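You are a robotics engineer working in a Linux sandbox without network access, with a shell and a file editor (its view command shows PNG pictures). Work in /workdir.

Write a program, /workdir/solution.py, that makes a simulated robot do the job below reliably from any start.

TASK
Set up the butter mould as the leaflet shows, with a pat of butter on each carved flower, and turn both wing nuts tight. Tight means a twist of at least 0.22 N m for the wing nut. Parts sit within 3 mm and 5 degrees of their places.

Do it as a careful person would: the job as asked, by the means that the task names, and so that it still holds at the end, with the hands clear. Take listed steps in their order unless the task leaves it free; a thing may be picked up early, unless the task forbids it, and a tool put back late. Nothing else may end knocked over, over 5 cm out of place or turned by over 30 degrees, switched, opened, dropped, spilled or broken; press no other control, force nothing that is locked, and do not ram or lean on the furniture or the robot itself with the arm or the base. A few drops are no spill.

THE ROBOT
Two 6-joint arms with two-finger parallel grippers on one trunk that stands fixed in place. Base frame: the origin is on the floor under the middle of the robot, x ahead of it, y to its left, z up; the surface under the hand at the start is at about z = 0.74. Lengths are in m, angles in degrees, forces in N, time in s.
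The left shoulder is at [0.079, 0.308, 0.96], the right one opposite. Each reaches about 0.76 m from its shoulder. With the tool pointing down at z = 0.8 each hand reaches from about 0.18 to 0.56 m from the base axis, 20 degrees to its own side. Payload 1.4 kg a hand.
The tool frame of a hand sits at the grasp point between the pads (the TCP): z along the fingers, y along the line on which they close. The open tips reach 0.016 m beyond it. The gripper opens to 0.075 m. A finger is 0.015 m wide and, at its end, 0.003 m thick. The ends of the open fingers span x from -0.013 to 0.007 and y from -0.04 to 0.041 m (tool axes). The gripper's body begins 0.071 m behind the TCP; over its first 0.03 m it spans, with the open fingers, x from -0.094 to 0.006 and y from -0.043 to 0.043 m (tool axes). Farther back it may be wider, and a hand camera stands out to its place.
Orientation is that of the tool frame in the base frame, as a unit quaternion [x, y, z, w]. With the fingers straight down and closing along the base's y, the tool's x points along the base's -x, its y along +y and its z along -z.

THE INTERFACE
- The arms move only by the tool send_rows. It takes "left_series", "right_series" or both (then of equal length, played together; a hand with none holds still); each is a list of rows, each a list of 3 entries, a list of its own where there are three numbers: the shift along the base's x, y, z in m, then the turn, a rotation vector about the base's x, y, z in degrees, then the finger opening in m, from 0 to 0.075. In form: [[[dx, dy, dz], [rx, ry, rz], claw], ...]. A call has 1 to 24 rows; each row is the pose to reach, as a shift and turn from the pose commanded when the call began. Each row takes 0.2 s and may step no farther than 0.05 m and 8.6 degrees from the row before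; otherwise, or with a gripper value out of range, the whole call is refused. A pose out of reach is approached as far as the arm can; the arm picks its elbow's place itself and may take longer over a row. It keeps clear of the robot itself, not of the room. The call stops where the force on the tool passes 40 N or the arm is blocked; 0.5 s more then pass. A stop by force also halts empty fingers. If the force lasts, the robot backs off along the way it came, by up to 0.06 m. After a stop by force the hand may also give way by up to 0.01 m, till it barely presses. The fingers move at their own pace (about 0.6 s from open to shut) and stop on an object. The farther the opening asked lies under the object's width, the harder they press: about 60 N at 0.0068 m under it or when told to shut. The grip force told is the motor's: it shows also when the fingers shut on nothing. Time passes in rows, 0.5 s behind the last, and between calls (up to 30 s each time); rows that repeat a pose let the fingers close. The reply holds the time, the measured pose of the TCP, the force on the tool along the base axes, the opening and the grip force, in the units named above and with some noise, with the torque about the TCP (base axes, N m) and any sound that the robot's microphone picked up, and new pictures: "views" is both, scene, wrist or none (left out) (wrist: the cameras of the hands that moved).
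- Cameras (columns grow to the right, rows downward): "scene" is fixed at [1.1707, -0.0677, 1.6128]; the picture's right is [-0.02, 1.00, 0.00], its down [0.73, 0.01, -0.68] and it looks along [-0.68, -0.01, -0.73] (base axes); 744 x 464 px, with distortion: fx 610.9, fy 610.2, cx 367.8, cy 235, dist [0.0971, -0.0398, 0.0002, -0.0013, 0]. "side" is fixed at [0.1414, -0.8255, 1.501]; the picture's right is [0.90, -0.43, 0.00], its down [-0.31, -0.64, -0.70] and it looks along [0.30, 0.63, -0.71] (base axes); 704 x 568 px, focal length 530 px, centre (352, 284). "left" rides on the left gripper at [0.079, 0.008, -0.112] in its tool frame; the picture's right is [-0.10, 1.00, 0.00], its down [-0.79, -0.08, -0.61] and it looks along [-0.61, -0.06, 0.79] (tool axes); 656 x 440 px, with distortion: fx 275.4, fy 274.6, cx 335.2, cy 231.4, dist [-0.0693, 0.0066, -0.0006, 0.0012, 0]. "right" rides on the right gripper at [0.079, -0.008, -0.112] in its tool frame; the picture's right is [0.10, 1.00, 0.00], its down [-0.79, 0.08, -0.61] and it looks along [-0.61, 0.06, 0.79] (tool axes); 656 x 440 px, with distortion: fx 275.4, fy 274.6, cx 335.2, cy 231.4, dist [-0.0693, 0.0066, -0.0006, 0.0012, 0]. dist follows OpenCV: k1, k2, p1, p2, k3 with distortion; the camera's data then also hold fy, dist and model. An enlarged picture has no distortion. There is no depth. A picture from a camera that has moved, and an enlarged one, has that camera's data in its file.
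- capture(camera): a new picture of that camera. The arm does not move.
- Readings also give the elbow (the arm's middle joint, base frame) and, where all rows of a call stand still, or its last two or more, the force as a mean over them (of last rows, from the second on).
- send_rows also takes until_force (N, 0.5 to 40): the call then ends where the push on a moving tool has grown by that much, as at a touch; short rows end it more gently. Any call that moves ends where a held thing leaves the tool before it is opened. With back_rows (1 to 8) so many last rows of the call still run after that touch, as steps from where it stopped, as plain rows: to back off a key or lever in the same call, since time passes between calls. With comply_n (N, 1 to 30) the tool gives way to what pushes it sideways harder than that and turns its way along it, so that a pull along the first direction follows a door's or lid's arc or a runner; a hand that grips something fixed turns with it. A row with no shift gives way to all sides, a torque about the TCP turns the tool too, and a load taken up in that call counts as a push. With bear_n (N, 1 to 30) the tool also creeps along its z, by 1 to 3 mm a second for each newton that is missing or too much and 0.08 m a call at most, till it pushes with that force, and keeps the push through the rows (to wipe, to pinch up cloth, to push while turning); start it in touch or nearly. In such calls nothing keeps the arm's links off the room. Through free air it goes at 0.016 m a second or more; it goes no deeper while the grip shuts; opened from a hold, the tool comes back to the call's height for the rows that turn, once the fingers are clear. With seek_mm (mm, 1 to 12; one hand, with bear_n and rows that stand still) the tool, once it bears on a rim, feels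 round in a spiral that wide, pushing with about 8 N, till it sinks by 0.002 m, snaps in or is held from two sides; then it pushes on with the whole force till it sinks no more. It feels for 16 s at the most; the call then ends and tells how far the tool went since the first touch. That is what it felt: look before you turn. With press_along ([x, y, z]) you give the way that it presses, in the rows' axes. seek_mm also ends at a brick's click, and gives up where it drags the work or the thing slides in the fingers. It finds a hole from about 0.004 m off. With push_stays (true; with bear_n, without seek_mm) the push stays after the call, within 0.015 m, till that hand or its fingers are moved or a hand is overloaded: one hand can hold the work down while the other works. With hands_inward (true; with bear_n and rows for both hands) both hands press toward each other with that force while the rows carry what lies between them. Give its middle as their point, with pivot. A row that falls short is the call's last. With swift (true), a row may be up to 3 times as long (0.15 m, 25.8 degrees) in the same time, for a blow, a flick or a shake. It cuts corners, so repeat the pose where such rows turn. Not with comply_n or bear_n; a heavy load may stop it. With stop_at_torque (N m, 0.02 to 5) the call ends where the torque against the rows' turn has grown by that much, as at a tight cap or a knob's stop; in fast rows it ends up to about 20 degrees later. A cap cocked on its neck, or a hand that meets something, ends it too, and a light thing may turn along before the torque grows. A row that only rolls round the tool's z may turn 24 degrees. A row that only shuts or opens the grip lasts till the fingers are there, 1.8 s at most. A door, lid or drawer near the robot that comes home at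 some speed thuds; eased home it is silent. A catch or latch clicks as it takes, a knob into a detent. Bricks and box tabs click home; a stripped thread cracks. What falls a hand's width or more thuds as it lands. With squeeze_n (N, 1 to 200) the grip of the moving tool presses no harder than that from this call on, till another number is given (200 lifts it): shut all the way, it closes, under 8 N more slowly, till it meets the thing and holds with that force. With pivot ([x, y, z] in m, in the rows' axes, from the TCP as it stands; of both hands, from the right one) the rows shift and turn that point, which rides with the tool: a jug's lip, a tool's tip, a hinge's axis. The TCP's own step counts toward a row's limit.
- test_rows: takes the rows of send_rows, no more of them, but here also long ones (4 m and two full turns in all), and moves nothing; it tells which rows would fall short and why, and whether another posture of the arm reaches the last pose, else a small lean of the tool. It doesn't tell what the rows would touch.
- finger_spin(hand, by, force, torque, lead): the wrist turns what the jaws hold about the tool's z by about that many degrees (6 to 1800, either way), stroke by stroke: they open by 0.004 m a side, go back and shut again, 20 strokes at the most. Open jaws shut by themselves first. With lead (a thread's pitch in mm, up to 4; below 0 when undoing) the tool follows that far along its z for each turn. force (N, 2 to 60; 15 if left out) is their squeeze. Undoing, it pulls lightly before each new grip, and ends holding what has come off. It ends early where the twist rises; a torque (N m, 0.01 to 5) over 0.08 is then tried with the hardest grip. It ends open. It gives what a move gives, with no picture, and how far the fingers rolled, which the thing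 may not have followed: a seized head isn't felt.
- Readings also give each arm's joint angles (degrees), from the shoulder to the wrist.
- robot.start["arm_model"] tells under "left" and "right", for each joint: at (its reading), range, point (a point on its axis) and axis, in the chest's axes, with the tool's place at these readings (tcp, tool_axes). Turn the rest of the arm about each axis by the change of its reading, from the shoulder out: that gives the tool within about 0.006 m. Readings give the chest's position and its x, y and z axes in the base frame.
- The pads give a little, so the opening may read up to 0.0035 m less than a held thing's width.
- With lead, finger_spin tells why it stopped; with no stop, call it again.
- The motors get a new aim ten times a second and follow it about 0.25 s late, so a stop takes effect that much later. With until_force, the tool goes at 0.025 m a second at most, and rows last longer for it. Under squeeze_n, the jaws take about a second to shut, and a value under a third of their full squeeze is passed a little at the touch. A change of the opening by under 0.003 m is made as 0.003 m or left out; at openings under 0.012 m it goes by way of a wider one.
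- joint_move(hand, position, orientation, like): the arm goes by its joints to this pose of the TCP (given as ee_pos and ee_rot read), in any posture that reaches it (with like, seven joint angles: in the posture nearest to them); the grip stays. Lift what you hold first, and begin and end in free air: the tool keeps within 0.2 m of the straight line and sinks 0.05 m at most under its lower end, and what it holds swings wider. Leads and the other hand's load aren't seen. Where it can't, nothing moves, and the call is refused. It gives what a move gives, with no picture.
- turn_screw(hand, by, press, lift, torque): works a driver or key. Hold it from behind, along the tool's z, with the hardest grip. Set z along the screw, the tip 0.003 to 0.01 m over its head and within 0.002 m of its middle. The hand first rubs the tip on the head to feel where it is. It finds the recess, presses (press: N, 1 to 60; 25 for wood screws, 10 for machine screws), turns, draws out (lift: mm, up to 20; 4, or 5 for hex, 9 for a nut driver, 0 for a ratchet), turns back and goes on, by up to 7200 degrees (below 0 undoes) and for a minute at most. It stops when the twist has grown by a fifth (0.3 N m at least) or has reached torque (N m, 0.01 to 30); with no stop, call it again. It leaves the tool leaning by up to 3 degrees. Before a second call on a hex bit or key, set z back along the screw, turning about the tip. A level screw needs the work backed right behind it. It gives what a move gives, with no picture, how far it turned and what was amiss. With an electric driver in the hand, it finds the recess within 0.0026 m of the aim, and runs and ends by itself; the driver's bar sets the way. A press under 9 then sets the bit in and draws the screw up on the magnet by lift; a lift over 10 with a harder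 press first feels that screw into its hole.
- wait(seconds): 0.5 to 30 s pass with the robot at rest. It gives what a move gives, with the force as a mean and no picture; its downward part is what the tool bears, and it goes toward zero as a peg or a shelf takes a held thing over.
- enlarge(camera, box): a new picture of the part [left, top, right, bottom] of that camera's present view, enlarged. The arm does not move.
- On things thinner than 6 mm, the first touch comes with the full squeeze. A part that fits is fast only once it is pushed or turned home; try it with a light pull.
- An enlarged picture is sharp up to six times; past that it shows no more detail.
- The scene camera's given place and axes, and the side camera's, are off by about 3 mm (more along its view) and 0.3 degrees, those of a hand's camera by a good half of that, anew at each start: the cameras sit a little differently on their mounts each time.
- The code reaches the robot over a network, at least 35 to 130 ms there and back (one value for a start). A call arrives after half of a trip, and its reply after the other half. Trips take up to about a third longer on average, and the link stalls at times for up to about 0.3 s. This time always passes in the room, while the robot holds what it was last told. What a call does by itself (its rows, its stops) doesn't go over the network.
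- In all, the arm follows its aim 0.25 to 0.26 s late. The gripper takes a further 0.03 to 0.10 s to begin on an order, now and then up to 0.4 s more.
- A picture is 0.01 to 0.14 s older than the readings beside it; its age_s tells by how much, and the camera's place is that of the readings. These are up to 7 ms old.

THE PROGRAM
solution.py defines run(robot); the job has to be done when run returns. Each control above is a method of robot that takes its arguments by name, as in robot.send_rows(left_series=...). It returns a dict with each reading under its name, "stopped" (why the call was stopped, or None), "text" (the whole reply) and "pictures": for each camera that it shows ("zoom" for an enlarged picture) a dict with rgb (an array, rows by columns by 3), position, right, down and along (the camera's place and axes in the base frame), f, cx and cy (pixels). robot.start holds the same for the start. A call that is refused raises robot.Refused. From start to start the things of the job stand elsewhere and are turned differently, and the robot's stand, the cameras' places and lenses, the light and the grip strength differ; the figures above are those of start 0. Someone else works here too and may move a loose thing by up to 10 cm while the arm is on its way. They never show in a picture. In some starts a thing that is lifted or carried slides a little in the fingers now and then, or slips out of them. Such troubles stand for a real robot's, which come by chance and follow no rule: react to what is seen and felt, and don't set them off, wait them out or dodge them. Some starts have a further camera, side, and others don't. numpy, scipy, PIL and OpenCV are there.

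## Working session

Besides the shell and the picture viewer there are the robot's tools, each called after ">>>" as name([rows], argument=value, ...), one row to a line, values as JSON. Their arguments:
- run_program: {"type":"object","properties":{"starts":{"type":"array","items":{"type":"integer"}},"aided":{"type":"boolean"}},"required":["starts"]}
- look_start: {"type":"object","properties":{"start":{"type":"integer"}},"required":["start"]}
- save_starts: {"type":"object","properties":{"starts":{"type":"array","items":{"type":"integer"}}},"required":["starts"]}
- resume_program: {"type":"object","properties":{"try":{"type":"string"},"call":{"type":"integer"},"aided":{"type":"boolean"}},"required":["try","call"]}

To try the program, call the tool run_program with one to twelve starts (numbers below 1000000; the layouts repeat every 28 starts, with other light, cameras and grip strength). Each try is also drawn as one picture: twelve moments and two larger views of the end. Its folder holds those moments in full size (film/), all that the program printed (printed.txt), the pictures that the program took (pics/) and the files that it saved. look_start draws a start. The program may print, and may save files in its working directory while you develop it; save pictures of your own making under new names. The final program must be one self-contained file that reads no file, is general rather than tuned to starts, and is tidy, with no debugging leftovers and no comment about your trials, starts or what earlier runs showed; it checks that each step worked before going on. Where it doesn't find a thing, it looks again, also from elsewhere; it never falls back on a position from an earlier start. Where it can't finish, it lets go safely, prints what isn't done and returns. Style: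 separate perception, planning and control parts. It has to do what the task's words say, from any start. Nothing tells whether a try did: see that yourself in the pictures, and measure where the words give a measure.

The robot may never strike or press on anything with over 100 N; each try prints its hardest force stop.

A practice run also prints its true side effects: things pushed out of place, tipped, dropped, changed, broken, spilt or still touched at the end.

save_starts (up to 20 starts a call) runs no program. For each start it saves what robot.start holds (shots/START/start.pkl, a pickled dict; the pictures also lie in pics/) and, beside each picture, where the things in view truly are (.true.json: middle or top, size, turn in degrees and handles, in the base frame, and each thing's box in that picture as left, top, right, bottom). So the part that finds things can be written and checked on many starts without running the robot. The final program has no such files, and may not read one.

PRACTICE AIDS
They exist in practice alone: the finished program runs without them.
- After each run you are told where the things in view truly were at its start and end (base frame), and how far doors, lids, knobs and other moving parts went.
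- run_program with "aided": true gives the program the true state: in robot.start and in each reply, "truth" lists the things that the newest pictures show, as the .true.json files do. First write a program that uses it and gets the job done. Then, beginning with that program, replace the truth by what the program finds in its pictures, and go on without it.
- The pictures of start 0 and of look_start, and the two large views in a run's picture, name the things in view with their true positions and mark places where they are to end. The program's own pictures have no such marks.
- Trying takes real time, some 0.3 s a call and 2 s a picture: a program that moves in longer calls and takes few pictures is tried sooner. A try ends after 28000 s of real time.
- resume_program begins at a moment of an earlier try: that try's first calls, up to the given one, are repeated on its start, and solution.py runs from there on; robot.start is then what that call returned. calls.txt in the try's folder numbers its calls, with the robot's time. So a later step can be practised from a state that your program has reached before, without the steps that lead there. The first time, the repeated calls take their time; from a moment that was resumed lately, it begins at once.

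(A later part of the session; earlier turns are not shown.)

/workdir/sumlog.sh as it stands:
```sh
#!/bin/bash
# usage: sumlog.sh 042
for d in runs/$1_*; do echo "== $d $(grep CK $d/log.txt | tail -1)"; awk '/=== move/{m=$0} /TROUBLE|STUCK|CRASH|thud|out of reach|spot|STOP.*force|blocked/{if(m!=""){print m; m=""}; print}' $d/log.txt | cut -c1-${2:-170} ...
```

```bash
cd /workdir; ls; cat dev_solution.py; df -h . | tail -1; ls runs | tail -20
```

```text
build.py
crop.py
dev.py
dev_solution.py
ed.py
lay.py
lint.py
mont.py
pics
replay.py
runs
shots
solution.py
src
start0
sumlog.sh
sv
t_apart.py
t_arms.py
t_ba.py
t_beam.py
t_but.py
t_but2.py
t_but3.py
t_but4.py
t_but5.py
t_cmd.py
t_col.py
t_dent.py
t_det.py
t_det2.py
t_det3.py
t_dim.py
t_dims.py
t_err.py
t_fail.py
t_far.py
t_fing.py
t_fing2.py
t_fit.py
t_floor.py
t_go.py
t_guard.py
t_guard2.py
t_jerr.py
t_jerr2.py
t_kin.py
t_limb.py
t_look.py
t_loop.py
t_map.py
t_map2.py
t_noise.py
t_nut.py
t_nut2.py
t_nut3.py
t_nut4.py
t_nut5.py
t_off.py
t_off2.py
t_off3.py
t_open.py
t_pat.py
t_plan.py
t_plan2.py
t_rake.py
t_rows.py
t_slid.py
t_spot.py
t_stuck.py
t_survey.py
t_truth.py
topdown.py
v
import sys; sys.path.insert(0,'/workdir/src')
from harness import *
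def run(robot): dev_run(robot)
/dev/vda        252G   39G   44G  47% /
069_start66
070_start66
071_start66
072_start66
073_start66
074_start56
074_start60
074_start61
074_start67
075_start59
075_start68
075_start69
075_start89
076_start57
076_start58
076_start72
076_start73
077_start72
078_start72
079_start72
```

>>> run_program(starts=[20,21,22,23])

```text
start 20: the program ran to its end; ended at 1452 s after 563 calls; force stops 0; side effects: none; picture: runs/080_start20/film.png
truly, at the start (base frame, m): mould base middle [0.583, -0.148, 0.8], turned 78.0 degrees; long side middle [0.465, 0.32, 0.776], turned -6.0 degrees; long side middle [0.459, 0.27, 0.776], turned -6.0 degrees; cross board middle [0.454, 0.22, 0.773], turned -6.0 degrees; cross board middle [0.448, 0.171, 0.773], turned -6.0 degrees; cross board middle [0.443, 0.121, 0.773], turned -6.0 degrees; carved plate middle [0.657, 0.182, 0.746], turned 38.0 degrees; butter pat middle [0.496, -0.368, 0.762], turned -11.0 degrees; pressing block middle [0.366, 0.025, 0.756], turned 148.0 degrees; carved plate middle [0.65, -0.387, 0.746], turned -76.0 degrees; butter pat middle [0.48, -0.453, 0.762], turned -11.0 degrees; pressing block middle [0.748, -0.511, 0.756], turned 164.0 degrees; press bar middle [0.379, -0.497, 0.747], turned 96.0 degrees; wing nut middle [0.425, -0.168, 0.749], turned 129.0 degrees; wing nut middle [0.416, -0.266, 0.749], turned -105.0 degrees; board stand middle [0.454, 0.22, 0.75], turned -96.0 degrees
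truly, at the end (base frame, m): mould base middle [0.415, -0.062, 0.8], turned 90.0 degrees; long side middle [0.444, -0.062, 0.786], turned -90.0 degrees; long side middle [0.386, -0.062, 0.786], turned -90.0 degrees; cross board middle [0.415, -0.062, 0.789], turned 0.0 degrees; cross board middle [0.415, -0.14, 0.789], turned 0.0 degrees; cross board middle [0.414, 0.016, 0.789], turned 0.0 degrees; carved plate middle [0.415, -0.024, 0.77], turned -90.0 degrees; butter pat middle [0.413, -0.021, 0.79], turned 90.0 degrees; pressing block middle [0.414, -0.101, 0.82], turned 90.0 degrees; carved plate middle [0.415, -0.101, 0.77], turned -90.0 degrees; butter pat middle [0.415, -0.103, 0.79], turned 89.0 degrees; pressing block middle [0.414, -0.023, 0.82], turned -90.0 degrees; press bar middle [0.415, -0.062, 0.844], turned -89.0 degrees; wing nut middle [0.414, 0.056, 0.862], turned 40.0 degrees; wing nut middle [0.416, -0.18, 0.862], turned 103.0 degrees; butter slate middle [0.488, -0.41, 0.744], turned -101.0 degrees
calls 563 troubles 3 [] The mould is set up and both wing nuts are tight.

start 21: the program ran to its end; ended at 1285 s after 475 calls; force stops 0; side effects: none; picture: runs/080_start21/film.png
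truly, at the start (base frame, m): mould base middle [0.442, -0.004, 0.8], turned -73.0 degrees; long side middle [0.306, 0.426, 0.776], turned -2.0 degrees; long side middle [0.304, 0.376, 0.776], turned -2.0 degrees; cross board middle [0.302, 0.326, 0.773], turned -2.0 degrees; cross board middle [0.301, 0.276, 0.773], turned -2.0 degrees; cross board middle [0.299, 0.226, 0.773], turned -2.0 degrees; carved plate middle [0.574, 0.37, 0.746], turned 13.0 degrees; butter pat middle [0.404, -0.229, 0.762], turned 11.0 degrees; pressing block middle [0.436, 0.249, 0.756], turned 10.0 degrees; carved plate middle [0.734, -0.287, 0.746], turned 31.0 degrees; butter pat middle [0.419, -0.314, 0.762], turned 11.0 degrees; pressing block middle [0.371, -0.466, 0.756], turned 126.0 degrees; press bar middle [0.245, -0.314, 0.747], turned -85.0 degrees; wing nut middle [0.255, -0.042, 0.749], turned 10.0 degrees; wing nut middle [0.261, 0.044, 0.749], turned 75.0 degrees; board stand middle [0.302, 0.326, 0.75], turned -92.0 degrees
truly, at the end (base frame, m): mould base middle [0.384, 0.013, 0.8], turned -87.0 degrees; long side middle [0.414, 0.014, 0.786], turned -87.0 degrees; long side middle [0.356, 0.011, 0.786], turned -87.0 degrees; cross board middle [0.389, -0.065, 0.789], turned 3.0 degrees; cross board middle [0.381, 0.091, 0.789], turned 3.0 degrees; cross board middle [0.385, 0.013, 0.789], turned 3.0 degrees; carved plate middle [0.387, -0.026, 0.77], turned -87.0 degrees; butter pat middle [0.389, -0.025, 0.79], turned 93.0 degrees; pressing block middle [0.382, 0.051, 0.82], turned 93.0 degrees; carved plate middle [0.383, 0.052, 0.77], turned 93.0 degrees; butter pat middle [0.384, 0.052, 0.79], turned 93.0 degrees; pressing block middle [0.388, -0.026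, 0.82], turned 93.0 degrees; press bar middle [0.385, 0.012, 0.844], turned -87.0 degrees; wing nut middle [0.391, -0.105, 0.862], turned -70.0 degrees; wing nut middle [0.378, 0.131, 0.862], turned -128.0 degrees; board stand middle [0.302, 0.326, 0.75], turned -92.0 degrees
calls 475 troubles 0 [] The mould is set up and both wing nuts are tight.

start 22: the program ran to its end; ended at 1386 s after 541 calls; force stops 0; side effects: none; picture: runs/080_start22/film.png
truly, at the start (base frame, m): mould base middle [0.422, 0.232, 0.8], turned 8.0 degrees; long side middle [0.339, 0.669, 0.776], turned 9.0 degrees; long side middle [0.346, 0.62, 0.776], turned 9.0 degrees; cross board middle [0.354, 0.57, 0.773], turned 9.0 degrees; cross board middle [0.361, 0.521, 0.773], turned 9.0 degrees; cross board middle [0.369, 0.472, 0.773], turned 9.0 degrees; carved plate middle [0.516, 0.644, 0.746], turned 179.0 degrees; butter pat middle [0.386, 0.066, 0.762], turned -5.0 degrees; pressing block middle [0.639, 0.677, 0.756], turned 59.0 degrees; carved plate middle [0.719, -0.017, 0.746], turned 51.0 degrees; butter pat middle [0.378, -0.02, 0.762], turned -5.0 degrees; pressing block middle [0.25, 0.025, 0.756], turned -1.0 degrees; press bar middle [0.433, -0.158, 0.747], turned -164.0 degrees; wing nut middle [0.276, 0.111, 0.749], turned -179.0 degrees; wing nut middle [0.558, -0.014, 0.749], turned 41.0 degrees; little fir middle [0.33, -0.34, 0.767], turned -90.0 degrees
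truly, at the end (base frame, m): mould base middle [0.493, -0.056, 0.803], turned 75.0 degrees; long side middle [0.465, -0.048, 0.79], turned -105.0 degrees; long side middle [0.522, -0.063, 0.787], turned 75.0 degrees; cross board middle [0.494, -0.055, 0.792], turned -15.0 degrees; cross board middle [0.514, 0.02, 0.792], turned -15.0 degrees; cross board middle [0.473, -0.131, 0.792], turned -15.0 degrees; carved plate middle [0.502, -0.018, 0.773], turned 75.0 degrees; butter pat middle [0.505, -0.019, 0.793], turned 75.0 degrees; pressing block middle [0.507, -0.018, 0.823], turned 75.0 degrees; carved plate middle [0.482, -0.093, 0.773], turned 75.0 degrees; butter pat middle [0.485, -0.094, 0.793], turned 75.0 degrees; pressing block middle [0.486, -0.095, 0.823], turned -105.0 degrees; press bar middle [0.496, -0.056, 0.846], turned 75.0 degrees; wing nut middle [0.28, 0.096, 0.751], turned 179.0 degrees; wing nut middle [0.465, -0.17, 0.865], turned 156.0 degrees; little toadstool middle [0.33, -0.49, 0.76], turned -90.0 degrees
calls 541 troubles 2 ['STUCK there is no way to fetch a wing nut'] Not done: wing nut

start 23: the program ran to its end; ended at 319 s after 103 calls; force stops 0; side effects: none; picture: runs/080_start23/film.png
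truly, at the start (base frame, m): mould base middle [0.474, -0.07, 0.8], turned 88.0 degrees; long side middle [0.385, 0.345, 0.776], turned 0.0 degrees; long side middle [0.385, 0.295, 0.776], turned 0.0 degrees; cross board middle [0.385, 0.245, 0.773], turned 0.0 degrees; cross board middle [0.385, 0.195, 0.773], turned 0.0 degrees; cross board middle [0.385, 0.145, 0.773], turned 0.0 degrees; carved plate middle [0.595, 0.328, 0.746], turned 39.0 degrees; butter pat middle [0.438, -0.315, 0.762], turned 8.0 degrees; pressing block middle [0.562, 0.218, 0.756], turned -100.0 degrees; carved plate middle [0.79, -0.37, 0.746], turned 143.0 degrees; butter pat middle [0.45, -0.401, 0.762], turned 8.0 degrees; pressing block middle [0.528, -0.285, 0.756], turned -124.0 degrees; press bar middle [0.309, -0.234, 0.747], turned 106.0 degrees; wing nut middle [0.501, 0.14, 0.749], turned -179.0 degrees; wing nut middle [0.3, 0.079, 0.749], turned 22.0 degrees; board stand middle [0.385, 0.245, 0.75], turned -90.0 degrees
truly, at the end (base frame, m): mould base middle [0.385, -0.05, 0.8], turned 98.0 degrees; long side middle [0.385, 0.345, 0.776], turned 0.0 degrees; long side middle [0.385, 0.295, 0.776], turned 0.0 degrees; cross board middle [0.385, 0.245, 0.773], turned 0.0 degrees; cross board middle [0.385, 0.195, 0.773], turned 0.0 degrees; cross board middle [0.385, 0.145, 0.773], turned 0.0 degrees; carved plate middle [0.391, -0.088, 0.77], turned -82.0 degrees; butter pat middle [0.438, -0.315, 0.762], turned 8.0 degrees; pressing block middle [0.63, 0.208, 0.756], turned -100.0 degrees; carved plate middle [0.79, -0.37, 0.746], turned 143.0 degrees; butter pat middle [0.45, -0.401, 0.762], turned 8.0 degrees; pressing block middle [0.528, -0.285, 0.756],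 turned -124.0 degrees; press bar middle [0.568, -0.463, 0.747], turned -160.0 degrees; wing nut middle [0.52, 0.133, 0.751], turned 59.0 degrees; wing nut middle [0.335, -0.462, 0.751], turned 119.0 degrees; butter slate middle [0.444, -0.358, 0.744], turned -82.0 degrees
calls 103 troubles 0 ['STUCK there is no way to fetch a carved plate'] Not done: carved plate, long side, long side, cross board, cross board, cross board, butter pat, butter pat, pressing block, pressing block, press bar
```

```bash
cd /workdir; ./sumlog.sh 080 | cut -c1-220 | head -150
```

```text
== runs/080_start20 CK 562 2301s real 240s cpu
[12 74s] === move pressing block right cost 3.7 lean 20 w 20 [357.1 26.7 740.2] -> [480.0 -580.0 740.0] False 
[14] TROUBLE the pressing block is not where it should be
[17 100s] spot pressing block was [357.5 26.7 740.2] None []
[18 100s] spot pressing block was [357.7 26.7 740.1] ('q 0.70 share 1.00', '[329.0 -41.6 741.0]', 148, 1) []
[20 111s] spot pressing block was [356.8 27.1 740.2] ('q 0.80 share 0.85', '[329.4 -41.5 740.2]', 148, 0) []
[148 412s] === move cross board left cost 0.2 lean 20 w 10 [440.2 221.4 748.2] -> [399.6 -61.7 764.3] True 
[160] TROUBLE the cross board does not go down
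[243 608s] === move butter pat right cost 0.0 lean 10 w 44 [482.2 -367.2 747.6] -> [398.7 -22.5 798.3] True 
[248] TROUBLE the part has left the fingers
[251 626s] spot butter pat was [482.3 -369.2 740.0] ('q 0.97 share 0.57', '[479.4 -368.4 747.6]', 169, 1) []
[305 741s] === move press bar right cost 4.8 lean 39 w 28 [364.1 -497.3 740.2] -> [690.2 -496.7 899.4] True 
[331 795s] spot pressing block was [622.7 -475.4 739.8] ('q 0.97 share 1.00', '[607.8 -472.9 740.0]', 175, 0) []
== runs/080_start21 CK 472 2131s real 214s cpu
== runs/080_start22 STUCK there is no way to fetch a wing nut
[12 69s] === move press bar left cost 35.7 lean 50 w 28 [430.4 -160.8 739.9] -> [500.0 480.0 740.0] False 
[19] TROUBLE the hand does not get to the press bar
[391 980s] === move press bar right cost 9.0 lean 30 w 28 [362.6 221.5 739.6] -> [492.7 -57.0 839.0] True 
[396] TROUBLE the press bar is not where it should be
[399 998s] spot press bar was [362.4 221.5 739.6] ('q 0.99 share 0.81', '[427.3 275.4 739.8]', 40, 0) []
[435 1075s] === move wing nut right cost 0.7 lean -1 w 18 [303.7 -142.0 739.1] -> [467.3 -172.3 859.9] True 
STUCK there is no way to fetch a wing nut
== runs/080_start23 STUCK there is no way to fetch a carved plate
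[74 249s] === move wing nut left cost 4.1 lean 40 w 18 [560.0 121.5 739.8] -> [520.0 140.0 740.0] False 
[86 276s] spot pressing block was [560.6 224.8 740.6] ('q 0.91 share 1.00', '[628.6 215.9 740.4]', 81, 0) []
[86 276s] === move carved plate left cost 1.3 lean 20 w 46 [593.0 335.6 739.7] -> [393.7 -83.8 764.0] True 
STUCK there is no way to fetch a carved plate
```

```bash
cd /workdir; cat src/planning.py
```

```text
from finding import *

# ---------------------------------------------------------------- planning

OPEN, POKING, STUD = 0.075, 0.013, 0.118
SMALL_PARTS = ("carved plate", "pressing block", "press bar", "wing nut")
WING_TIP = 16.4 * MM
STRAIN = 42 * MM  # Nearer than this to full stretch, the hand is far from where it is read.
NUT_RESTS = [(LYING, 1.0)] + [(pose(rot_x(a * DEG), UP * 9 * MM * math.sin(a * DEG)), a / 40) for a in (0, 12, 26)]
HOME = (0.25, 0.46, 0.98, 29, 0)
HIGH_LOOKOUTS = [(0.25, 0.21, 0.98, -18, 0), (0.42, 0.14, 1.03, -15, 18), (0.42, 0.44, 1.03, 10, 18), HOME]
LOW_LOOKOUTS = [(0.22, 0.3, 0.93, 0, -12), (0.27, 0.05, 0.93, -45, -8), (0.48, 0.02, 0.95, -30, 22), (0.52, 0.28, 0.95, 0, 22),
                (0.42, 0.52, 0.95, 35, 15)]
RAKE_HOLD, RAKE_SLOPE, DROOP = np.array([-115, 0, 7]) * MM, 38 * DEG, 30 * DEG
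PAD = np.array([-1, 0, 9]) * MM
TIP = np.array([(6.5, 16.4), (-7.5, 16.4), (-13, 8), (-17, 3)]) * MM


def raised(m, height):
    return moved(m, UP * height)


def between(a, b, part):
    d, turn = pose_gap(a, b)
    return moved(a, d * part, turn * part)


def box_dots(xs, ys, zs, spacing):
    grid = np.stack(np.meshgrid(*(np.linspace(a, b, int((b - a) / spacing) + 2) for a, b in (xs, ys, zs))), -1).reshape(-1, 3)
    return grid[((grid == grid.min(0)) | (grid == grid.max(0))).any(1)]


class HandCloud:
    """Points on the gripper and its camera, in the tool frame."""

    def __init__(self):
        back = np.insert(np.vstack([TIP / MM, FINGER_BACK[5:]]), 1, 0, axis=1)
        thick = np.interp(-back[:, 2], -FINGER_FRONT[:, 2], FINGER_FRONT[:, 1])
        lines = (back, back + np.outer(thick, [0, 1, 0]), FINGER_FRONT, FINGER_FRONT * [1, 0, 1])
        finger = np.vstack([dots(line, 4)[dots(line, 4)[:, 2] > -4] for line in lines] + [dots(line, 10) for line in lines])
        camera = apply(pose(rot_y(-37.6 * DEG), (79, 0, -112)), box_dots((-11, 11), (-20, 20), (-22, 0), 12))
        body = np.vstack([box_dots((-94, 7), (-50, 50), (-105, -58), 15), box_dots((-74, -14), (-30, 30), (-190, -105), 22),
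                          camera, dots([(-14, 0, -120), (74, 0, -120)], 12)])
        self.points = np.vstack([finger * [1, -1, 1], finger, body]) * MM
        self.side = np.outer(np.repeat([-0.5, 0.5, 0], [len(finger), len(finger), len(body)]), [0, 1, 0])
        self.tip = self.points[:, 2] > -5 * MM
        self.body = body * MM
        self.hull = self.at(OPEN)[ConvexHull(self.at(OPEN)).vertices]

    def at(self, opening):
        return self.points + self.side * np.asarray(opening)[..., None, None]


CLOUD = HandCloud()


def pinch(x, y, low, heading, lean):
    """The tool pose with the pads over (x, y) and the lowest point of the fingers at the height `low`."""
    rot = tool_rot(heading, lean)
    pad = rot @ PAD
    return pose(rot, (x - pad[0], y - pad[1], low + (TIP @ [math.sin(lean), math.cos(lean)]).max()))


class Grasps:
    """The ways to hold a kind of part: tool poses in its frame, widths, costs, and for a nut how it must rest.
    Only the `seating` ones serve to build it in. The fingers go into the notches of a board that lies flat in `notched`
    ones, and `rough` ones leave the part some way to shift."""

    def __init__(self, kind, seating, fetching=(), notched=(), rough=()):
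        def spares_part(tool):
            body = apply(tool, CLOUD.body) - UP * SHAPES[kind].size[2] / 2
            return (np.abs(body) - SHAPES[kind].size / 2).max(1).min() > 6 * MM

        rows = [(*row, group) for group, rows in enumerate((seating, fetching, notched, rough)) for row in rows
                if spares_part(row[0])]
        self.tools, self.widths, self.costs, self.rests, group = (np.array(column) for column in zip(*rows))
        self.kind, self.rough, self.seating = kind, group == 3, np.where(group == 0, 0, np.inf)
        self.openings = np.minimum(self.widths + np.array([17, 17, 6, 30])[group] * MM, OPEN)
        lean = -(LYING @ self.tools)[:, 2, 0]
        self.if_rolled = ((self.rests == 1) & ~self.rough) * (6 * (lean > 0.4) + 16 * np.clip(-0.25 - lean, 0, None))

    def costs_at(self, places, handled=True):
        """A lying nut that has been handled rolls onto a wing, whose tip a leaning hand would miss."""
        suited = (self.rests == rest_of(self.kind, places)[:, None]) | (self.kind != "wing nut")
        return np.where(suited, self.costs + handled * self.if_rolled, np.inf)


def flat_grasps(low, sides, leans=range(-30, 51, 10), askew=(0,)):
    """Grasps on a pair of faces. Each side is a heading (degrees), a width and places along the faces (mm), with costs."""
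    return [(pinch(*rot_z(heading * DEG)[:2, 0] * along * MM, low * MM, (heading + off) * DEG, lean * DEG), width * MM,
             cost + ((lean - 8) / 38) ** 2, 0)
            for first, width, places in sides for heading in (first, first + 180)
            for along, cost in places for lean in leans for off in askew]


def knob_grasps(low, leans):
    return flat_grasps(low, [(heading, 20.4, [(0, 0.2 * (heading % 90 > 0))]) for heading in range(0, 180, 15)], leans)


def nut_grasps():
    """By the boss when it stands, else by the tips of the wings, or roughly along its axis when it lies."""
    def by_boss(*leans):
        return [(pinch(0, 0, 2.5 * MM, heading * DEG, lean * DEG), 18 * MM, abs(lean) / 60, 0)
                for heading in (0, 180) for lean in leans]

    by_tips = [(inv(rest) @ pinch(*apply(rest, UP * WING_TIP)[:2], 0, heading * DEG, lean * DEG), 46 * MM, 0.4 * (lean == -30), i)
               for i, rest in ((1, LYING), (2, NODDING)) for heading in (-90, 90) for lean in (-30, -20, -10, 0, 15, 30, 40, 48)]
    by_ends = [(inv(LYING) @ pinch(0, -11 * MM, 0, heading * DEG, lean * DEG), 20 * MM, 1.5 + abs(lean - 5) / 60, 1)
               for heading in (0, 180) for lean in (-25, -12, 0, 20, 35, 47)]
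    return dict(seating=by_boss(0), fetching=by_tips + by_boss(-20, 20, 40), rough=by_ends)


def board_grasps(kind, low, along_top, across, notched):
    """By its faces when it stands. When it lies flat: across it, or between two notches to stand it up.
    Places on the flat board are (x, z) in its frame, in mm."""
    def lying(width, places, headings, leans):
        return [(inv(RESTS[kind][1]) @ pinch(x * MM, -z * MM, 1.5 * MM, heading * DEG, lean * DEG), width, abs(lean - 8) / 40, 0)
                for x, z in places for heading in headings for lean in leans]

    height, (width, places, heading, leans) = SHAPES[kind].size[2], notched
    return dict(seating=flat_grasps(low, [(0, 10, along_top)]), notched=lying(width * MM, places, [heading], leans),
                fetching=lying(height, [(x, height / 2 / MM) for x in across], (0, 180), range(-30, 51, 16)))


def plate_grasps():
    """The last ones serve to turn over a plate that lies face down."""
    face_down = shift(0, 0, 12 * MM) @ pose(UPSIDE_DOWN)
    by_end = flat_grasps(1.5, [(0, 46, [(-22, 1.2)])], (-30, -10, 10, 30, 42, 52))
    return dict(seating=flat_grasps(1.5, [(0, 46, [(0, 0), (-12, 0.3), (-20, 1.2)]), (90, 66, [(0, 0.8), (-11, 1.4)])],
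                                    (*range(-30, 41, 10), 47)),
                rough=flat_grasps(2, [(0, 46, [(-24, 1.2)]), (90, 66, [(-15, 1.6)])], (15, 22, 28, 34, 41, 48, 55))
                + flat_grasps(2, [(0, 46, [(-19, 1.6)])], (15, 25, 33, 41, 48, 55), (-20, 20)),
                fetching=[(face_down @ tool, *rest) for tool, *rest in by_end])


def stance(thing):
    """The pose of a part that its grasps refer to."""
    if thing.kind != "wing nut":
        return thing.pose
    return pose(between(at_rest(thing.kind, thing.pose), thing.pose, 0.15)[:3, :3], thing.pose[:3, 3])


BAR_MIDDLE = [(0, 28, [(0, 0), (25, 0.3), (-25, 0.5)])]
GRASPS = {kind: Grasps(kind, **groups) for kind, groups in {
    "carved plate": plate_grasps(),
    "butter pat": dict(seating=flat_grasps(17, [(0, 44, [(0, 0)]), (90, 64, [(0, 1.2)])]),
                       fetching=flat_grasps(12, [(0, 44, [(-15, 1)]), (90, 64, [(-8, 2)])], (35, 45, 55))),
    "pressing block": dict(seating=knob_grasps(13, range(-30, 51, 10)) + knob_grasps(16, [58])),
    "long side": board_grasps("long side", 35, [(-19, 0.1), (21, 0), (-36, 0.6), (38, 0.4)], (-20, 20),
                              (67.1, [(-39, 47), (39, 47)], 90, (44, 52))),
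    "cross board": board_grasps("cross board", 33, [(-2, 0), (-7, 0.3)], (0,), (47, [(0, 11)], -90, (53,))),
    "press bar": dict(seating=flat_grasps(2, BAR_MIDDLE, range(-30, 31, 10)),
                      fetching=flat_grasps(2, BAR_MIDDLE, (40, 50))
                      + flat_grasps(2, [(0, 28, [(RAKE_HOLD[0] / MM, 3)])], (20, 30, 40, 47, 53))),
    "wing nut": nut_grasps()}.items()}


class Relief:
    """How high everything stands on each cell, grown sideways by 2, 6 and 16 mm."""

    def __init__(self, floor, bodies):
        self.floor, self.heights = floor, np.maximum(Floor.heights_of(bodies), floor.heights)
        self.grown = np.stack([cv2.dilate(self.heights, cv2.getStructuringElement(cv2.MORPH_ELLIPSE, (k, k)))
                               for k in (3, 7, 17)])

    def above(self, pts, level):
        return pts[..., 2] - self.grown[(level, *Floor.cells(pts))]

    def crowding(self, tools, openings):
        """Cost of having the hand at these poses: infinite where it would touch, raised where it comes close."""
        pts = CLOUD.at(openings) @ tools[:, :3, :3].transpose(0, 2, 1) + tools[:, None, :3, 3]
        level, margin = np.where(CLOUD.tip, 0, 1), np.where(CLOUD.tip, -0.5 * MM, 3 * MM)
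        touches = (self.above(pts, level) < margin).any(1)
        return np.where(touches, np.inf, 0.6 * (self.above(pts, level + 1) < margin).any(1))

    def room(self, reserved=()):
        """Each cell's distance from the nearest one on which nothing may be put."""
        free = (self.floor.usable & (self.heights < TABLE + 3 * MM)).astype(np.uint8)
        for pts in reserved:
            Floor.paint(free, pts, 0)
        return cv2.distanceTransform(free, cv2.DIST_L2, 5) * Floor.CELL


def squeeze_cost(value, least, easy):
    return np.where(value < least, np.inf, 2 * np.clip((easy - value) / (easy - least), 0, None) ** 2)


def reach_cost(hand, tools):
    """How hard these tool poses are for the arm: infinite out of reach or with the hand in the table."""
    q, spare = hand.kin.solve(tools)
    q = q - hand.error[Hand.OFFSET]
    room = np.minimum(q - hand.kin.low, hand.kin.high - q)[..., [0, 1, 3, 4, 5]].min(-1)
    room = np.minimum(room, hand.kin.high[2] - q[..., 2] - 15 * DEG)
    lowest = (tools[..., 2, :3] @ CLOUD.hull.T).min(-1) + tools[..., 2, 3]
    strain = (spare < STRAIN) * (11 - 4 * spare / STRAIN)
    cost = squeeze_cost(spare, -5 * MM, 70 * MM) + strain + squeeze_cost(room, 4 * DEG, 22 * DEG)
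    return np.where(lowest > TABLE - 1 * MM, cost, np.inf)


def footprint(shape, where, margin=0.0):
    half = shape.size[:2] / 2 + margin
    return apply(where, box_dots((-half[0], half[0]), (-half[1], half[1]), (0, 0), 0.012))


def mirrored(hand, x, y, z, heading, lean):
    """A tool pose that is given for the left hand, on this hand's side."""
    side = np.sign(hand.kin.foot[1])
    return pose(tool_rot(side * heading * DEG, lean * DEG), (x, side * y, z))


class Move:
    """One pick and place. `tool` is the grasp in the part's frame; `goal` is None for a place on the table."""

    def __init__(self, cost, thing, hand, grasp, place, goal):
        self.cost, self.thing, self.hand, self.place, self.goal, self.tries = cost, thing, hand, place, goal, 0
        self.tool, self.width, self.opening, self.rough = grasp
        self.rakes, self.droop = None, 0

    def spare(self):
        """How far short of full stretch the arm is at the grasp."""
        return self.hand.kin.solve(self.thing.pose @ self.tool)[1]


class Planner:
    REGRASP = 2.5

    def __init__(self, world):
        self.world, self.floor = world, Floor()
        self.hands = list(world.hands.values())
        self.reserved = []

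    def relief(self, *without):
        return Relief(self.floor, [t for t in self.world.things if t not in without and not t.holder])

    def spots(self, thing, relief):
        """Resting poses on free table, and their costs."""
        room = relief.room(self.reserved)
        grid = np.mgrid[0.2:0.6:0.02, -0.6:0.6:0.02].reshape(2, -1).T
        space = room[Floor.cells(grid)] - min(norm(thing.shape.size[:2]) / 2, 0.045)
        chosen = []
        for hand in self.hands:
            cost = squeeze_cost(space, 0.012, 0.06) + ((np.linalg.norm(grid - hand.kin.foot[:2], axis=1) - 0.33) / 0.2) ** 2
            for _ in range(14):
                best = np.argmin(cost)
                if cost[best] < np.inf:
                    chosen.append((grid[best], squeeze_cost(space[best], 0.012, 0.06)))
                    cost[np.linalg.norm(grid - grid[best], axis=1) < 0.045] = np.inf
        nut, upset = thing.kind == "wing nut", rest_of(thing.kind, thing.pose) > 0
        rests = NUT_RESTS if nut else [(rest, 0) for rest in RESTS[thing.kind][:None if upset else 1]]
        found = [(pose(rot_z(yaw * DEG), (*at, TABLE)) @ rest, cost + extra + norm(at - thing.pose[:2, 3]))
                 for at, cost in chosen for yaw in range(0, 360, 20) for rest, extra in rests]
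        found = [row for row in found if nut or room[Floor.cells(apply(row[0], thing.shape.rim))].min() > 0.015]
        return np.array([p for p, _ in found]).reshape(-1, 4, 4), np.array([c for _, c in found])

    def route(self, thing, goals, extra=0, aside=False, later=None, without=None, as_rake=False):
        """The first move of the cheapest way to a goal, by way of the table if need be or if `aside`. `extra` is a cost
        for each hand and goal; `later` is the relief from which the part would be fetched if it is not yet its turn."""
        grasps, relief = GRASPS[thing.kind], self.relief(thing, without)
        stopover = self.REGRASP * (3 if thing.kind in ("long side", "cross board", "butter pat") else 1)

        def reach(places, lift):
            tools = places[:, None] @ grasps.tools
            return np.array([np.maximum(reach_cost(hand, tools), reach_cost(hand, tools + shift(0, 0, lift) - np.eye(4)))
                             for hand in self.hands])

        def crowding(among, place, openings=grasps.openings):
            return among.crowding(place @ grasps.tools, openings)

        start = raised(stance(thing), 2 * MM) if is_perched(thing.kind, thing.pose) else at_rest(thing.kind, thing.pose)
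        start = max(start, thing.pose, key=lambda m: m[2, 3]) if thing.kind != "wing nut" else start
        places, count = np.array(goals), len(goals)
        here = reach(start[None], 0.03) + grasps.costs_at(start[None], thing.handled)
        for hand, tool in thing.tried_grasps:
            here[self.hands.index(hand), 0] += 1.5 * np.exp(-np.abs(grasps.tools - tool)[:, :3, :3].max((1, 2)) / 0.2)
        now, then = (here + crowding(among, start) for among in (relief, later or relief))
        putting = reach(places, 0.04) + (np.where(np.abs(grasps.tools[:, 0, 3]) > 0.1, 0, np.inf) if as_rake else grasps.seating)
        putting += 0 if later else [crowding(relief, p, grasps.widths + 6 * MM) for p in places]
        putting += np.asarray(extra)[..., None]
        picking, rests = np.full_like(putting, np.inf), places
        if aside or (then + putting).min() > stopover:
            spots, spot_costs = self.spots(thing, relief)
            places, rests = np.vstack([places, spots]), np.array([*places, *(at_rest(thing.kind, m) for m in spots)])
            putting = np.hstack([putting, reach(spots, 0.03)])
            picking = np.hstack([picking, reach(rests[count:], 0.03) + grasps.costs_at(rests[count:])
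                                 + spot_costs[:, None] + stopover])
        checked, final = set(range(count)), np.arange(len(places)) < count
        here = np.where(final[:, None], np.inf if aside else then, now)
        while True:
            onward = [np.where(final, 0.0, np.inf)]
            for _ in range(3):
                held = (putting + onward[-1][:, None]).min(1, keepdims=True)
                onward.append(np.where(final, 0.0, (picking + held).min((0, 2))))
            total = here + putting + onward[3][:, None]
            if total.min() == np.inf:
                return None
            h, p, g = np.unravel_index(np.argmin(total), total.shape)
            second = np.argmin((picking[:, p:p + 1] + putting).min((0, 2)) + onward[2])
            if p < count or {p, second} <= checked:
                grasp = grasps.tools[g], grasps.widths[g], grasps.openings[g], grasps.rough[g]
                return Move(total.min(), thing, self.hands[h], grasp, places[p], p if p < count else None)
            for spot in {p, second} - checked:
                putting[:, spot] += crowding(relief, places[spot])
                picking[:, spot] += np.maximum(*(crowding(among, rests[spot]) for among in (relief, later or relief)))
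                checked.add(spot)

    def aside(self, hand):
        """The move that puts what the hand holds on the table, as it is held."""
        thing, relief = hand.load, self.relief()
        spots, costs = self.spots(thing, relief)
        tools = spots @ inv(thing.grip)
        costs = costs + np.minimum(reach_cost(hand, tools), 50)
        few = np.argsort(costs)[:60]
        best = few[np.argmin(costs[few] + np.minimum(relief.crowding(tools[few], np.full(len(few), OPEN)), 20))]
        grasp = inv(thing.grip), hand.width + 2 * MM, min(hand.width + 19 * MM, OPEN), False
        return Move(costs[best], thing, hand, grasp, spots[best], None)

    def shoves(self, thing, headings, lengths):
        """Pushes over free table that make a part easier to fetch. Each is a heading, the shifts on the way, the cost
        of the place where it ends, and the cost of a grasp there."""
        def hardship(push):
            place, grasps = moved(at_rest(thing.kind, thing.pose), push), GRASPS[thing.kind]
            costs = grasps.costs_at(place[None])[0] + relief.crowding(place @ grasps.tools, grasps.openings)
            return min((costs + reach_cost(hand, place @ grasps.tools)).min() for hand in self.hands)

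        relief, outline = self.relief(thing), apply(thing.pose, thing.shape.rim)
        room, lasting, as_it_lies = relief.room(), relief.room(self.reserved), hardship(np.zeros(3))
        for heading, length in itertools.product(headings, lengths):
            way = np.linspace(0, length, 9)[:, None, None] * rot_z(heading)[:, 0]
            gaps = np.minimum(room[Floor.cells(outline + way)], 0.012)
            if gaps.min() >= gaps[0].min() - 2 * MM and (gaps == 0).mean(1).max() <= (gaps[0] == 0).mean() + 0.05:
                after = hardship(way[-1, 0])
                if after <= as_it_lies - 1:
                    yield heading, way, squeeze_cost(lasting[Floor.cells(outline + way[-1])].min(), 0.012, 0.05), after

    def rakes(self, thing, bar):
        """Poses from which the bar would droop down behind a far part, each with its pull; best first."""
        relief, outline, found = self.relief(thing), apply(thing.pose, thing.shape.rim), []
        inward = math.atan2(*min((hand.kin.foot - thing.centre for hand in self.hands), key=norm)[1::-1])
        level = outline[:, 2].max() - 9 * MM
        for heading, way, cost, after in self.shoves(thing, inward + np.arange(-40, 41, 10) * DEG, (0.07, 0.1, 0.13)):
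            ahead = -rot_z(heading)[:, 0]
            behind = ((outline - thing.centre) @ ahead + (outline[:, 2] - level) / math.tan(RAKE_SLOPE)).max() + 0.012
            tip = thing.centre + ahead * behind
            place = pose(rot_z(heading + math.pi) @ rot_y(RAKE_SLOPE), (*tip[:2], level)) @ shift(-bar.shape.size[0] / 2, 0, 0)
            cost += ((heading - inward) / (30 * DEG)) ** 2 + (wrap(heading - yaw_of(thing.pose), math.pi / 2) / 0.4) ** 2
            cost += ((0.12 - norm(way[-1])) / 0.05) ** 2 + min(after, 12)
            if cost < np.inf and relief.above(apply(place, bar.shape.rim) + way, 1).min() > 0:
                found.append((cost, place @ about(RAKE_HOLD, rot_y(-DROOP)), way[-1, 0]))
        return [row[1:] for row in sorted(found, key=lambda row: row[0])]

    def nudge(self, thing):
        """The hand, tool pose and push with which the fingertips free a part that is hard to grasp, or None."""
        around, all_things, outline = self.relief(thing), self.relief(), apply(thing.pose, thing.shape.rim)
        turns = np.mgrid[-180:180:30, -20:41:20].reshape(2, -1).T * DEG
        upright = np.array([pinch(0, 0, outline[:, 2].min() + 2 * MM, *turn) for turn in turns])
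        openings, best = np.full(len(turns), POKING), (np.inf, None)
        for heading, way, cost, after in self.shoves(thing, np.arange(0, 360, 20) * DEG, (0.03, 0.05, 0.08)):
            ahead = rot_z(heading)[:, 0]
            behind = thing.centre + ahead * (((outline - thing.centre) @ ahead).min() - 0.018)
            tools = upright + shift(*behind[:2], 0) - np.eye(4)
            costs = min(cost, 4) + after + 30 * norm(way[-1]) + all_things.crowding(tools, openings) + turns[:, 1] ** 2
            for part in (0.3, 0.6, 1):
                ends = tools + shift(*(way[-1, 0] + ahead * 0.01) * part) - np.eye(4)
                costs += around.crowding(ends, openings) / 3 + np.cos(turns[:, 0] - heading) ** 2 / -3
            for hand in self.hands:
                total = costs + np.maximum(reach_cost(hand, tools), reach_cost(hand, ends))
                best = min(best, (total.min(), (hand, tools[total.argmin()], way[-1, 0])), key=lambda row: row[0])
        return best[1]

    def free_hands(self):
        return [hand for hand in self.hands if not hand.load]

    def vantages(self, point):
        """Hands and tool poses that look down on the point, from a few sides."""
        relief = self.relief()
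        for distance, swerve in ((0.17, 0), (0.22, 35), (0.22, -35), (0.13, 0)):
            options = []
            for hand in self.free_hands():
                heading = math.atan2(*(point - hand.kin.foot)[1::-1]) + swerve * DEG
                for lean in np.array([-10, 0, 15, 30, 45]) * DEG:
                    rot = tool_rot(heading, lean)
                    tool = pose(rot, [*point[:2], TABLE] - rot[:, 2] * distance + rot[:, 0] * 0.025)
                    cost = reach_cost(hand, tool) + relief.crowding(raised(tool, -0.03)[None], np.array([OPEN]))[0]
                    options.append((cost + abs(lean) + norm((point - hand.kin.foot)[:2]), hand, tool))
            cost, hand, tool = min(options, key=lambda row: row[0])
            if cost < np.inf:
                yield hand, tool

    def lookouts(self, rows):
        """Hands and tool poses for these views of the table, as far as there is room for them."""
        relief = self.relief()
        for hand in self.free_hands():
            for tool in (mirrored(hand, *row) for row in rows):
                if relief.crowding(raised(tool, -0.03)[None], np.array([OPEN]))[0] < np.inf:
                    yield hand, tool

    def cloud(self, hand, opening):
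        """Points on the hand and on what it holds, in the tool frame."""
        return np.vstack([CLOUD.at(opening)[::2]] + [apply(t.grip, t.shape.rim) for t in self.world.things if t.holder is hand])

    def off_edge(self, hand):
        """The level shift that takes what the hand holds away from the table's edge, as far as there is room."""
        def worth(push):
            return min(self.floor.to_edge[Floor.cells(hand.load.centre + push)], 0.08) - 0.4 * norm(push)

        relief, cloud, pushes = self.relief(), apply(hand.tool, self.cloud(hand, hand.width)), [np.zeros(3)]
        for heading in np.arange(0, 360, 30) * DEG:
            for push in np.outer(np.arange(0.015, 0.08, 0.015), rot_z(heading)[:, 0]):
                if relief.above(cloud + push, 1).min() < 5 * MM or reach_cost(hand, moved(hand.tool, push)) > 2:
                    break
                pushes.append(push)
        return max(pushes, key=worth)

    def path(self, hand, goal, opening):
        """Tool poses that lead to the goal: up, over what is in the way, and down."""
        relief, start, cloud = self.relief(), hand.tool, self.cloud(hand, max(opening, hand.width))
        best = (-np.inf, None)
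        for tuck in (0.0, 0.12):
            for level in TABLE + np.array([0.025, 0.05, 0.08, 0.11, 0.14, 0.18]):
                ends = [raised(m, max(0.0, level - apply(m, cloud)[:, 2].min())) for m in (start, goal)]
                a, b = (hand.joints_for(m) for m in ends)
                middle = hand.true_tool((a + b) / 2)
                inward = unit((hand.kin.foot - middle[:3, 3]) * [1, 1, 0]) * tuck
                middle = moved(middle, inward + UP * max(0.0, level - apply(middle, cloud)[:, 2].min()))
                c = hand.joints_for(middle)
                steps = [np.linspace(p, q, int(np.abs(q - p).max() / (3 * DEG)) + 2) for p, q in ((a, c), (c, b))]
                gap = min(relief.above(apply(hand.true_tool(q), cloud), 2).min() for q in np.vstack(steps))
                if gap > best[0] + 2 * MM:
                    best = (gap, [ends[0], middle, ends[1]])
                if gap > 0.018:
                    return best[1]
        return best[1]

    def loose(self):
        return [t for t in self.world.things if (t.kind in SMALL_PARTS or t.tried_grasps) and not t.base]

    def lying_on(self, base, where):
        """The loose parts that would be in the way of the base at this pose."""
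        def gap(thing):
            pts = apply(inv(where) @ thing.pose, thing.shape.rim)
            return (np.abs(pts[:, :2]) - base.shape.size[:2] / 2).max(1).min()

        return [t for t in self.loose() if gap(t) < 0.025]

    def fallen_on(self, base):
        return [t for t in self.lying_on(base, base.pose) if is_perched(t.kind, t.pose)]

    def site(self, base, stuck=()):
        """Where the base is best worked on. Loose parts can be moved out of its way, but for the stuck ones."""
        room = self.relief(base, *(t for t in self.loose() if t not in stuck)).room()
        outline = footprint(base.shape, np.eye(4))
        best = (np.inf, base.pose)
        for yaw in np.arange(30, 151, 10) * DEG:
            for x, y in np.mgrid[0.29:0.5:0.015, -0.18:0.21:0.015].reshape(2, -1).T:
                cost = ((x - 0.35) / 0.055) ** 2 + ((y - 0.01) / 0.07) ** 2 + ((yaw - math.pi / 2) / 0.4) ** 2
                if cost < best[0]:
                    where = pose(rot_z(yaw_of(base.pose) + wrap(yaw - yaw_of(base.pose), math.pi)), (x, y, TABLE))
                    cost += squeeze_cost(room[Floor.cells(apply(where, outline))].min(), 0.012, 0.05)
                    cost += sum({"wing nut": 0.1, "press bar": 1.5}.get(t.kind, 0.7) for t in self.lying_on(base, where))
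                    best = min(best, (cost, where), key=lambda row: row[0])
        return best[1]

    def carry_base(self, base, site):
        """For each hand its tool poses on a stud at both ends of the base's way, and how high the base must be lifted."""
        relief = self.relief(base)
        turns = [(heading * DEG, lean * DEG) for lean in range(0, 51, 16) for heading in range(-180, 180, 15)]
        upright = np.array([pinch(0, 0, 0.062, *turn) for turn in turns])
        headings, leans = np.array(turns).T
        options = []
        for where in (site, site @ pose(rot_z(math.pi))):
            turn = wrap(yaw_of(where) - yaw_of(base.pose))
            twist = wrap(headings - headings[:, None] - turn) ** 2 + np.where(leans == leans[:, None], 0, np.inf)
            for ways in ((-1, 1), (1, -1)):
                holds = []
                for hand, way in zip(self.hands, ways):
                    ends = [upright + shift(*apply(m, [way * STUD, 0, 0])) - np.eye(4) for m in (base.pose, where)]
                    costs = [reach_cost(hand, e) + relief.crowding(e, np.full(len(e), 0.045))
                             + wrap(headings - math.atan2(*(e[0, :3, 3] - hand.kin.foot)[1::-1])) ** 2 for e in ends]
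                    both = costs[0][:, None] + costs[1] + twist + (leans - 0.4) ** 2
                    holds.append([(both[i].min(), (ends[0][i], ends[1][both[i].argmin()])) for i in both.min(1).argsort()[:16]])
                options += [(turn ** 2 + a + b, dict(zip(self.hands, tools)), where)
                            for (a, b), tools in (zip(*pair) for pair in itertools.product(*holds))]
        best = (np.inf, None)
        for cost, tools, where in sorted(options, key=lambda row: row[0]):
            if cost < best[0]:
                gap = min(self.apart({hand: between(*ends, part) for hand, ends in tools.items()}) for part in (0, 0.5, 1))
                best = min(best, (cost + squeeze_cost(gap, 0.05, 0.1), tools, where), key=lambda row: row[0])
        if best[1] is None:
            return None
        swept = np.vstack([footprint(base.shape, between(base.pose, best[2], part)) for part in np.linspace(0, 1, 20)])
        highest = relief.grown[(1, *Floor.cells(swept))].max() - TABLE
        return best[1], best[2], highest + 0.015 if highest > 2 * MM else 0.0

    def apart(self, tools):
        """The gap between the two arms with their tools at these poses."""
        clouds = []
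        for hand, tool in tools.items():
            joints = hand.kin.frames(hand.joints_for(tool))[0]
            links = dots(joints[1:4], 0.03)
            clouds.append((np.vstack([apply(tool, CLOUD.at(OPEN)[::4]), links]), len(links)))
        (a, a_links), (b, b_links) = clouds
        gaps = np.linalg.norm(a[:, None] - b, axis=2)
        gaps[-a_links:] -= 0.072
        gaps[:-a_links, -b_links:] -= 0.072
        gaps[-a_links:, -b_links:] -= 0.025
        return gaps.min()
```

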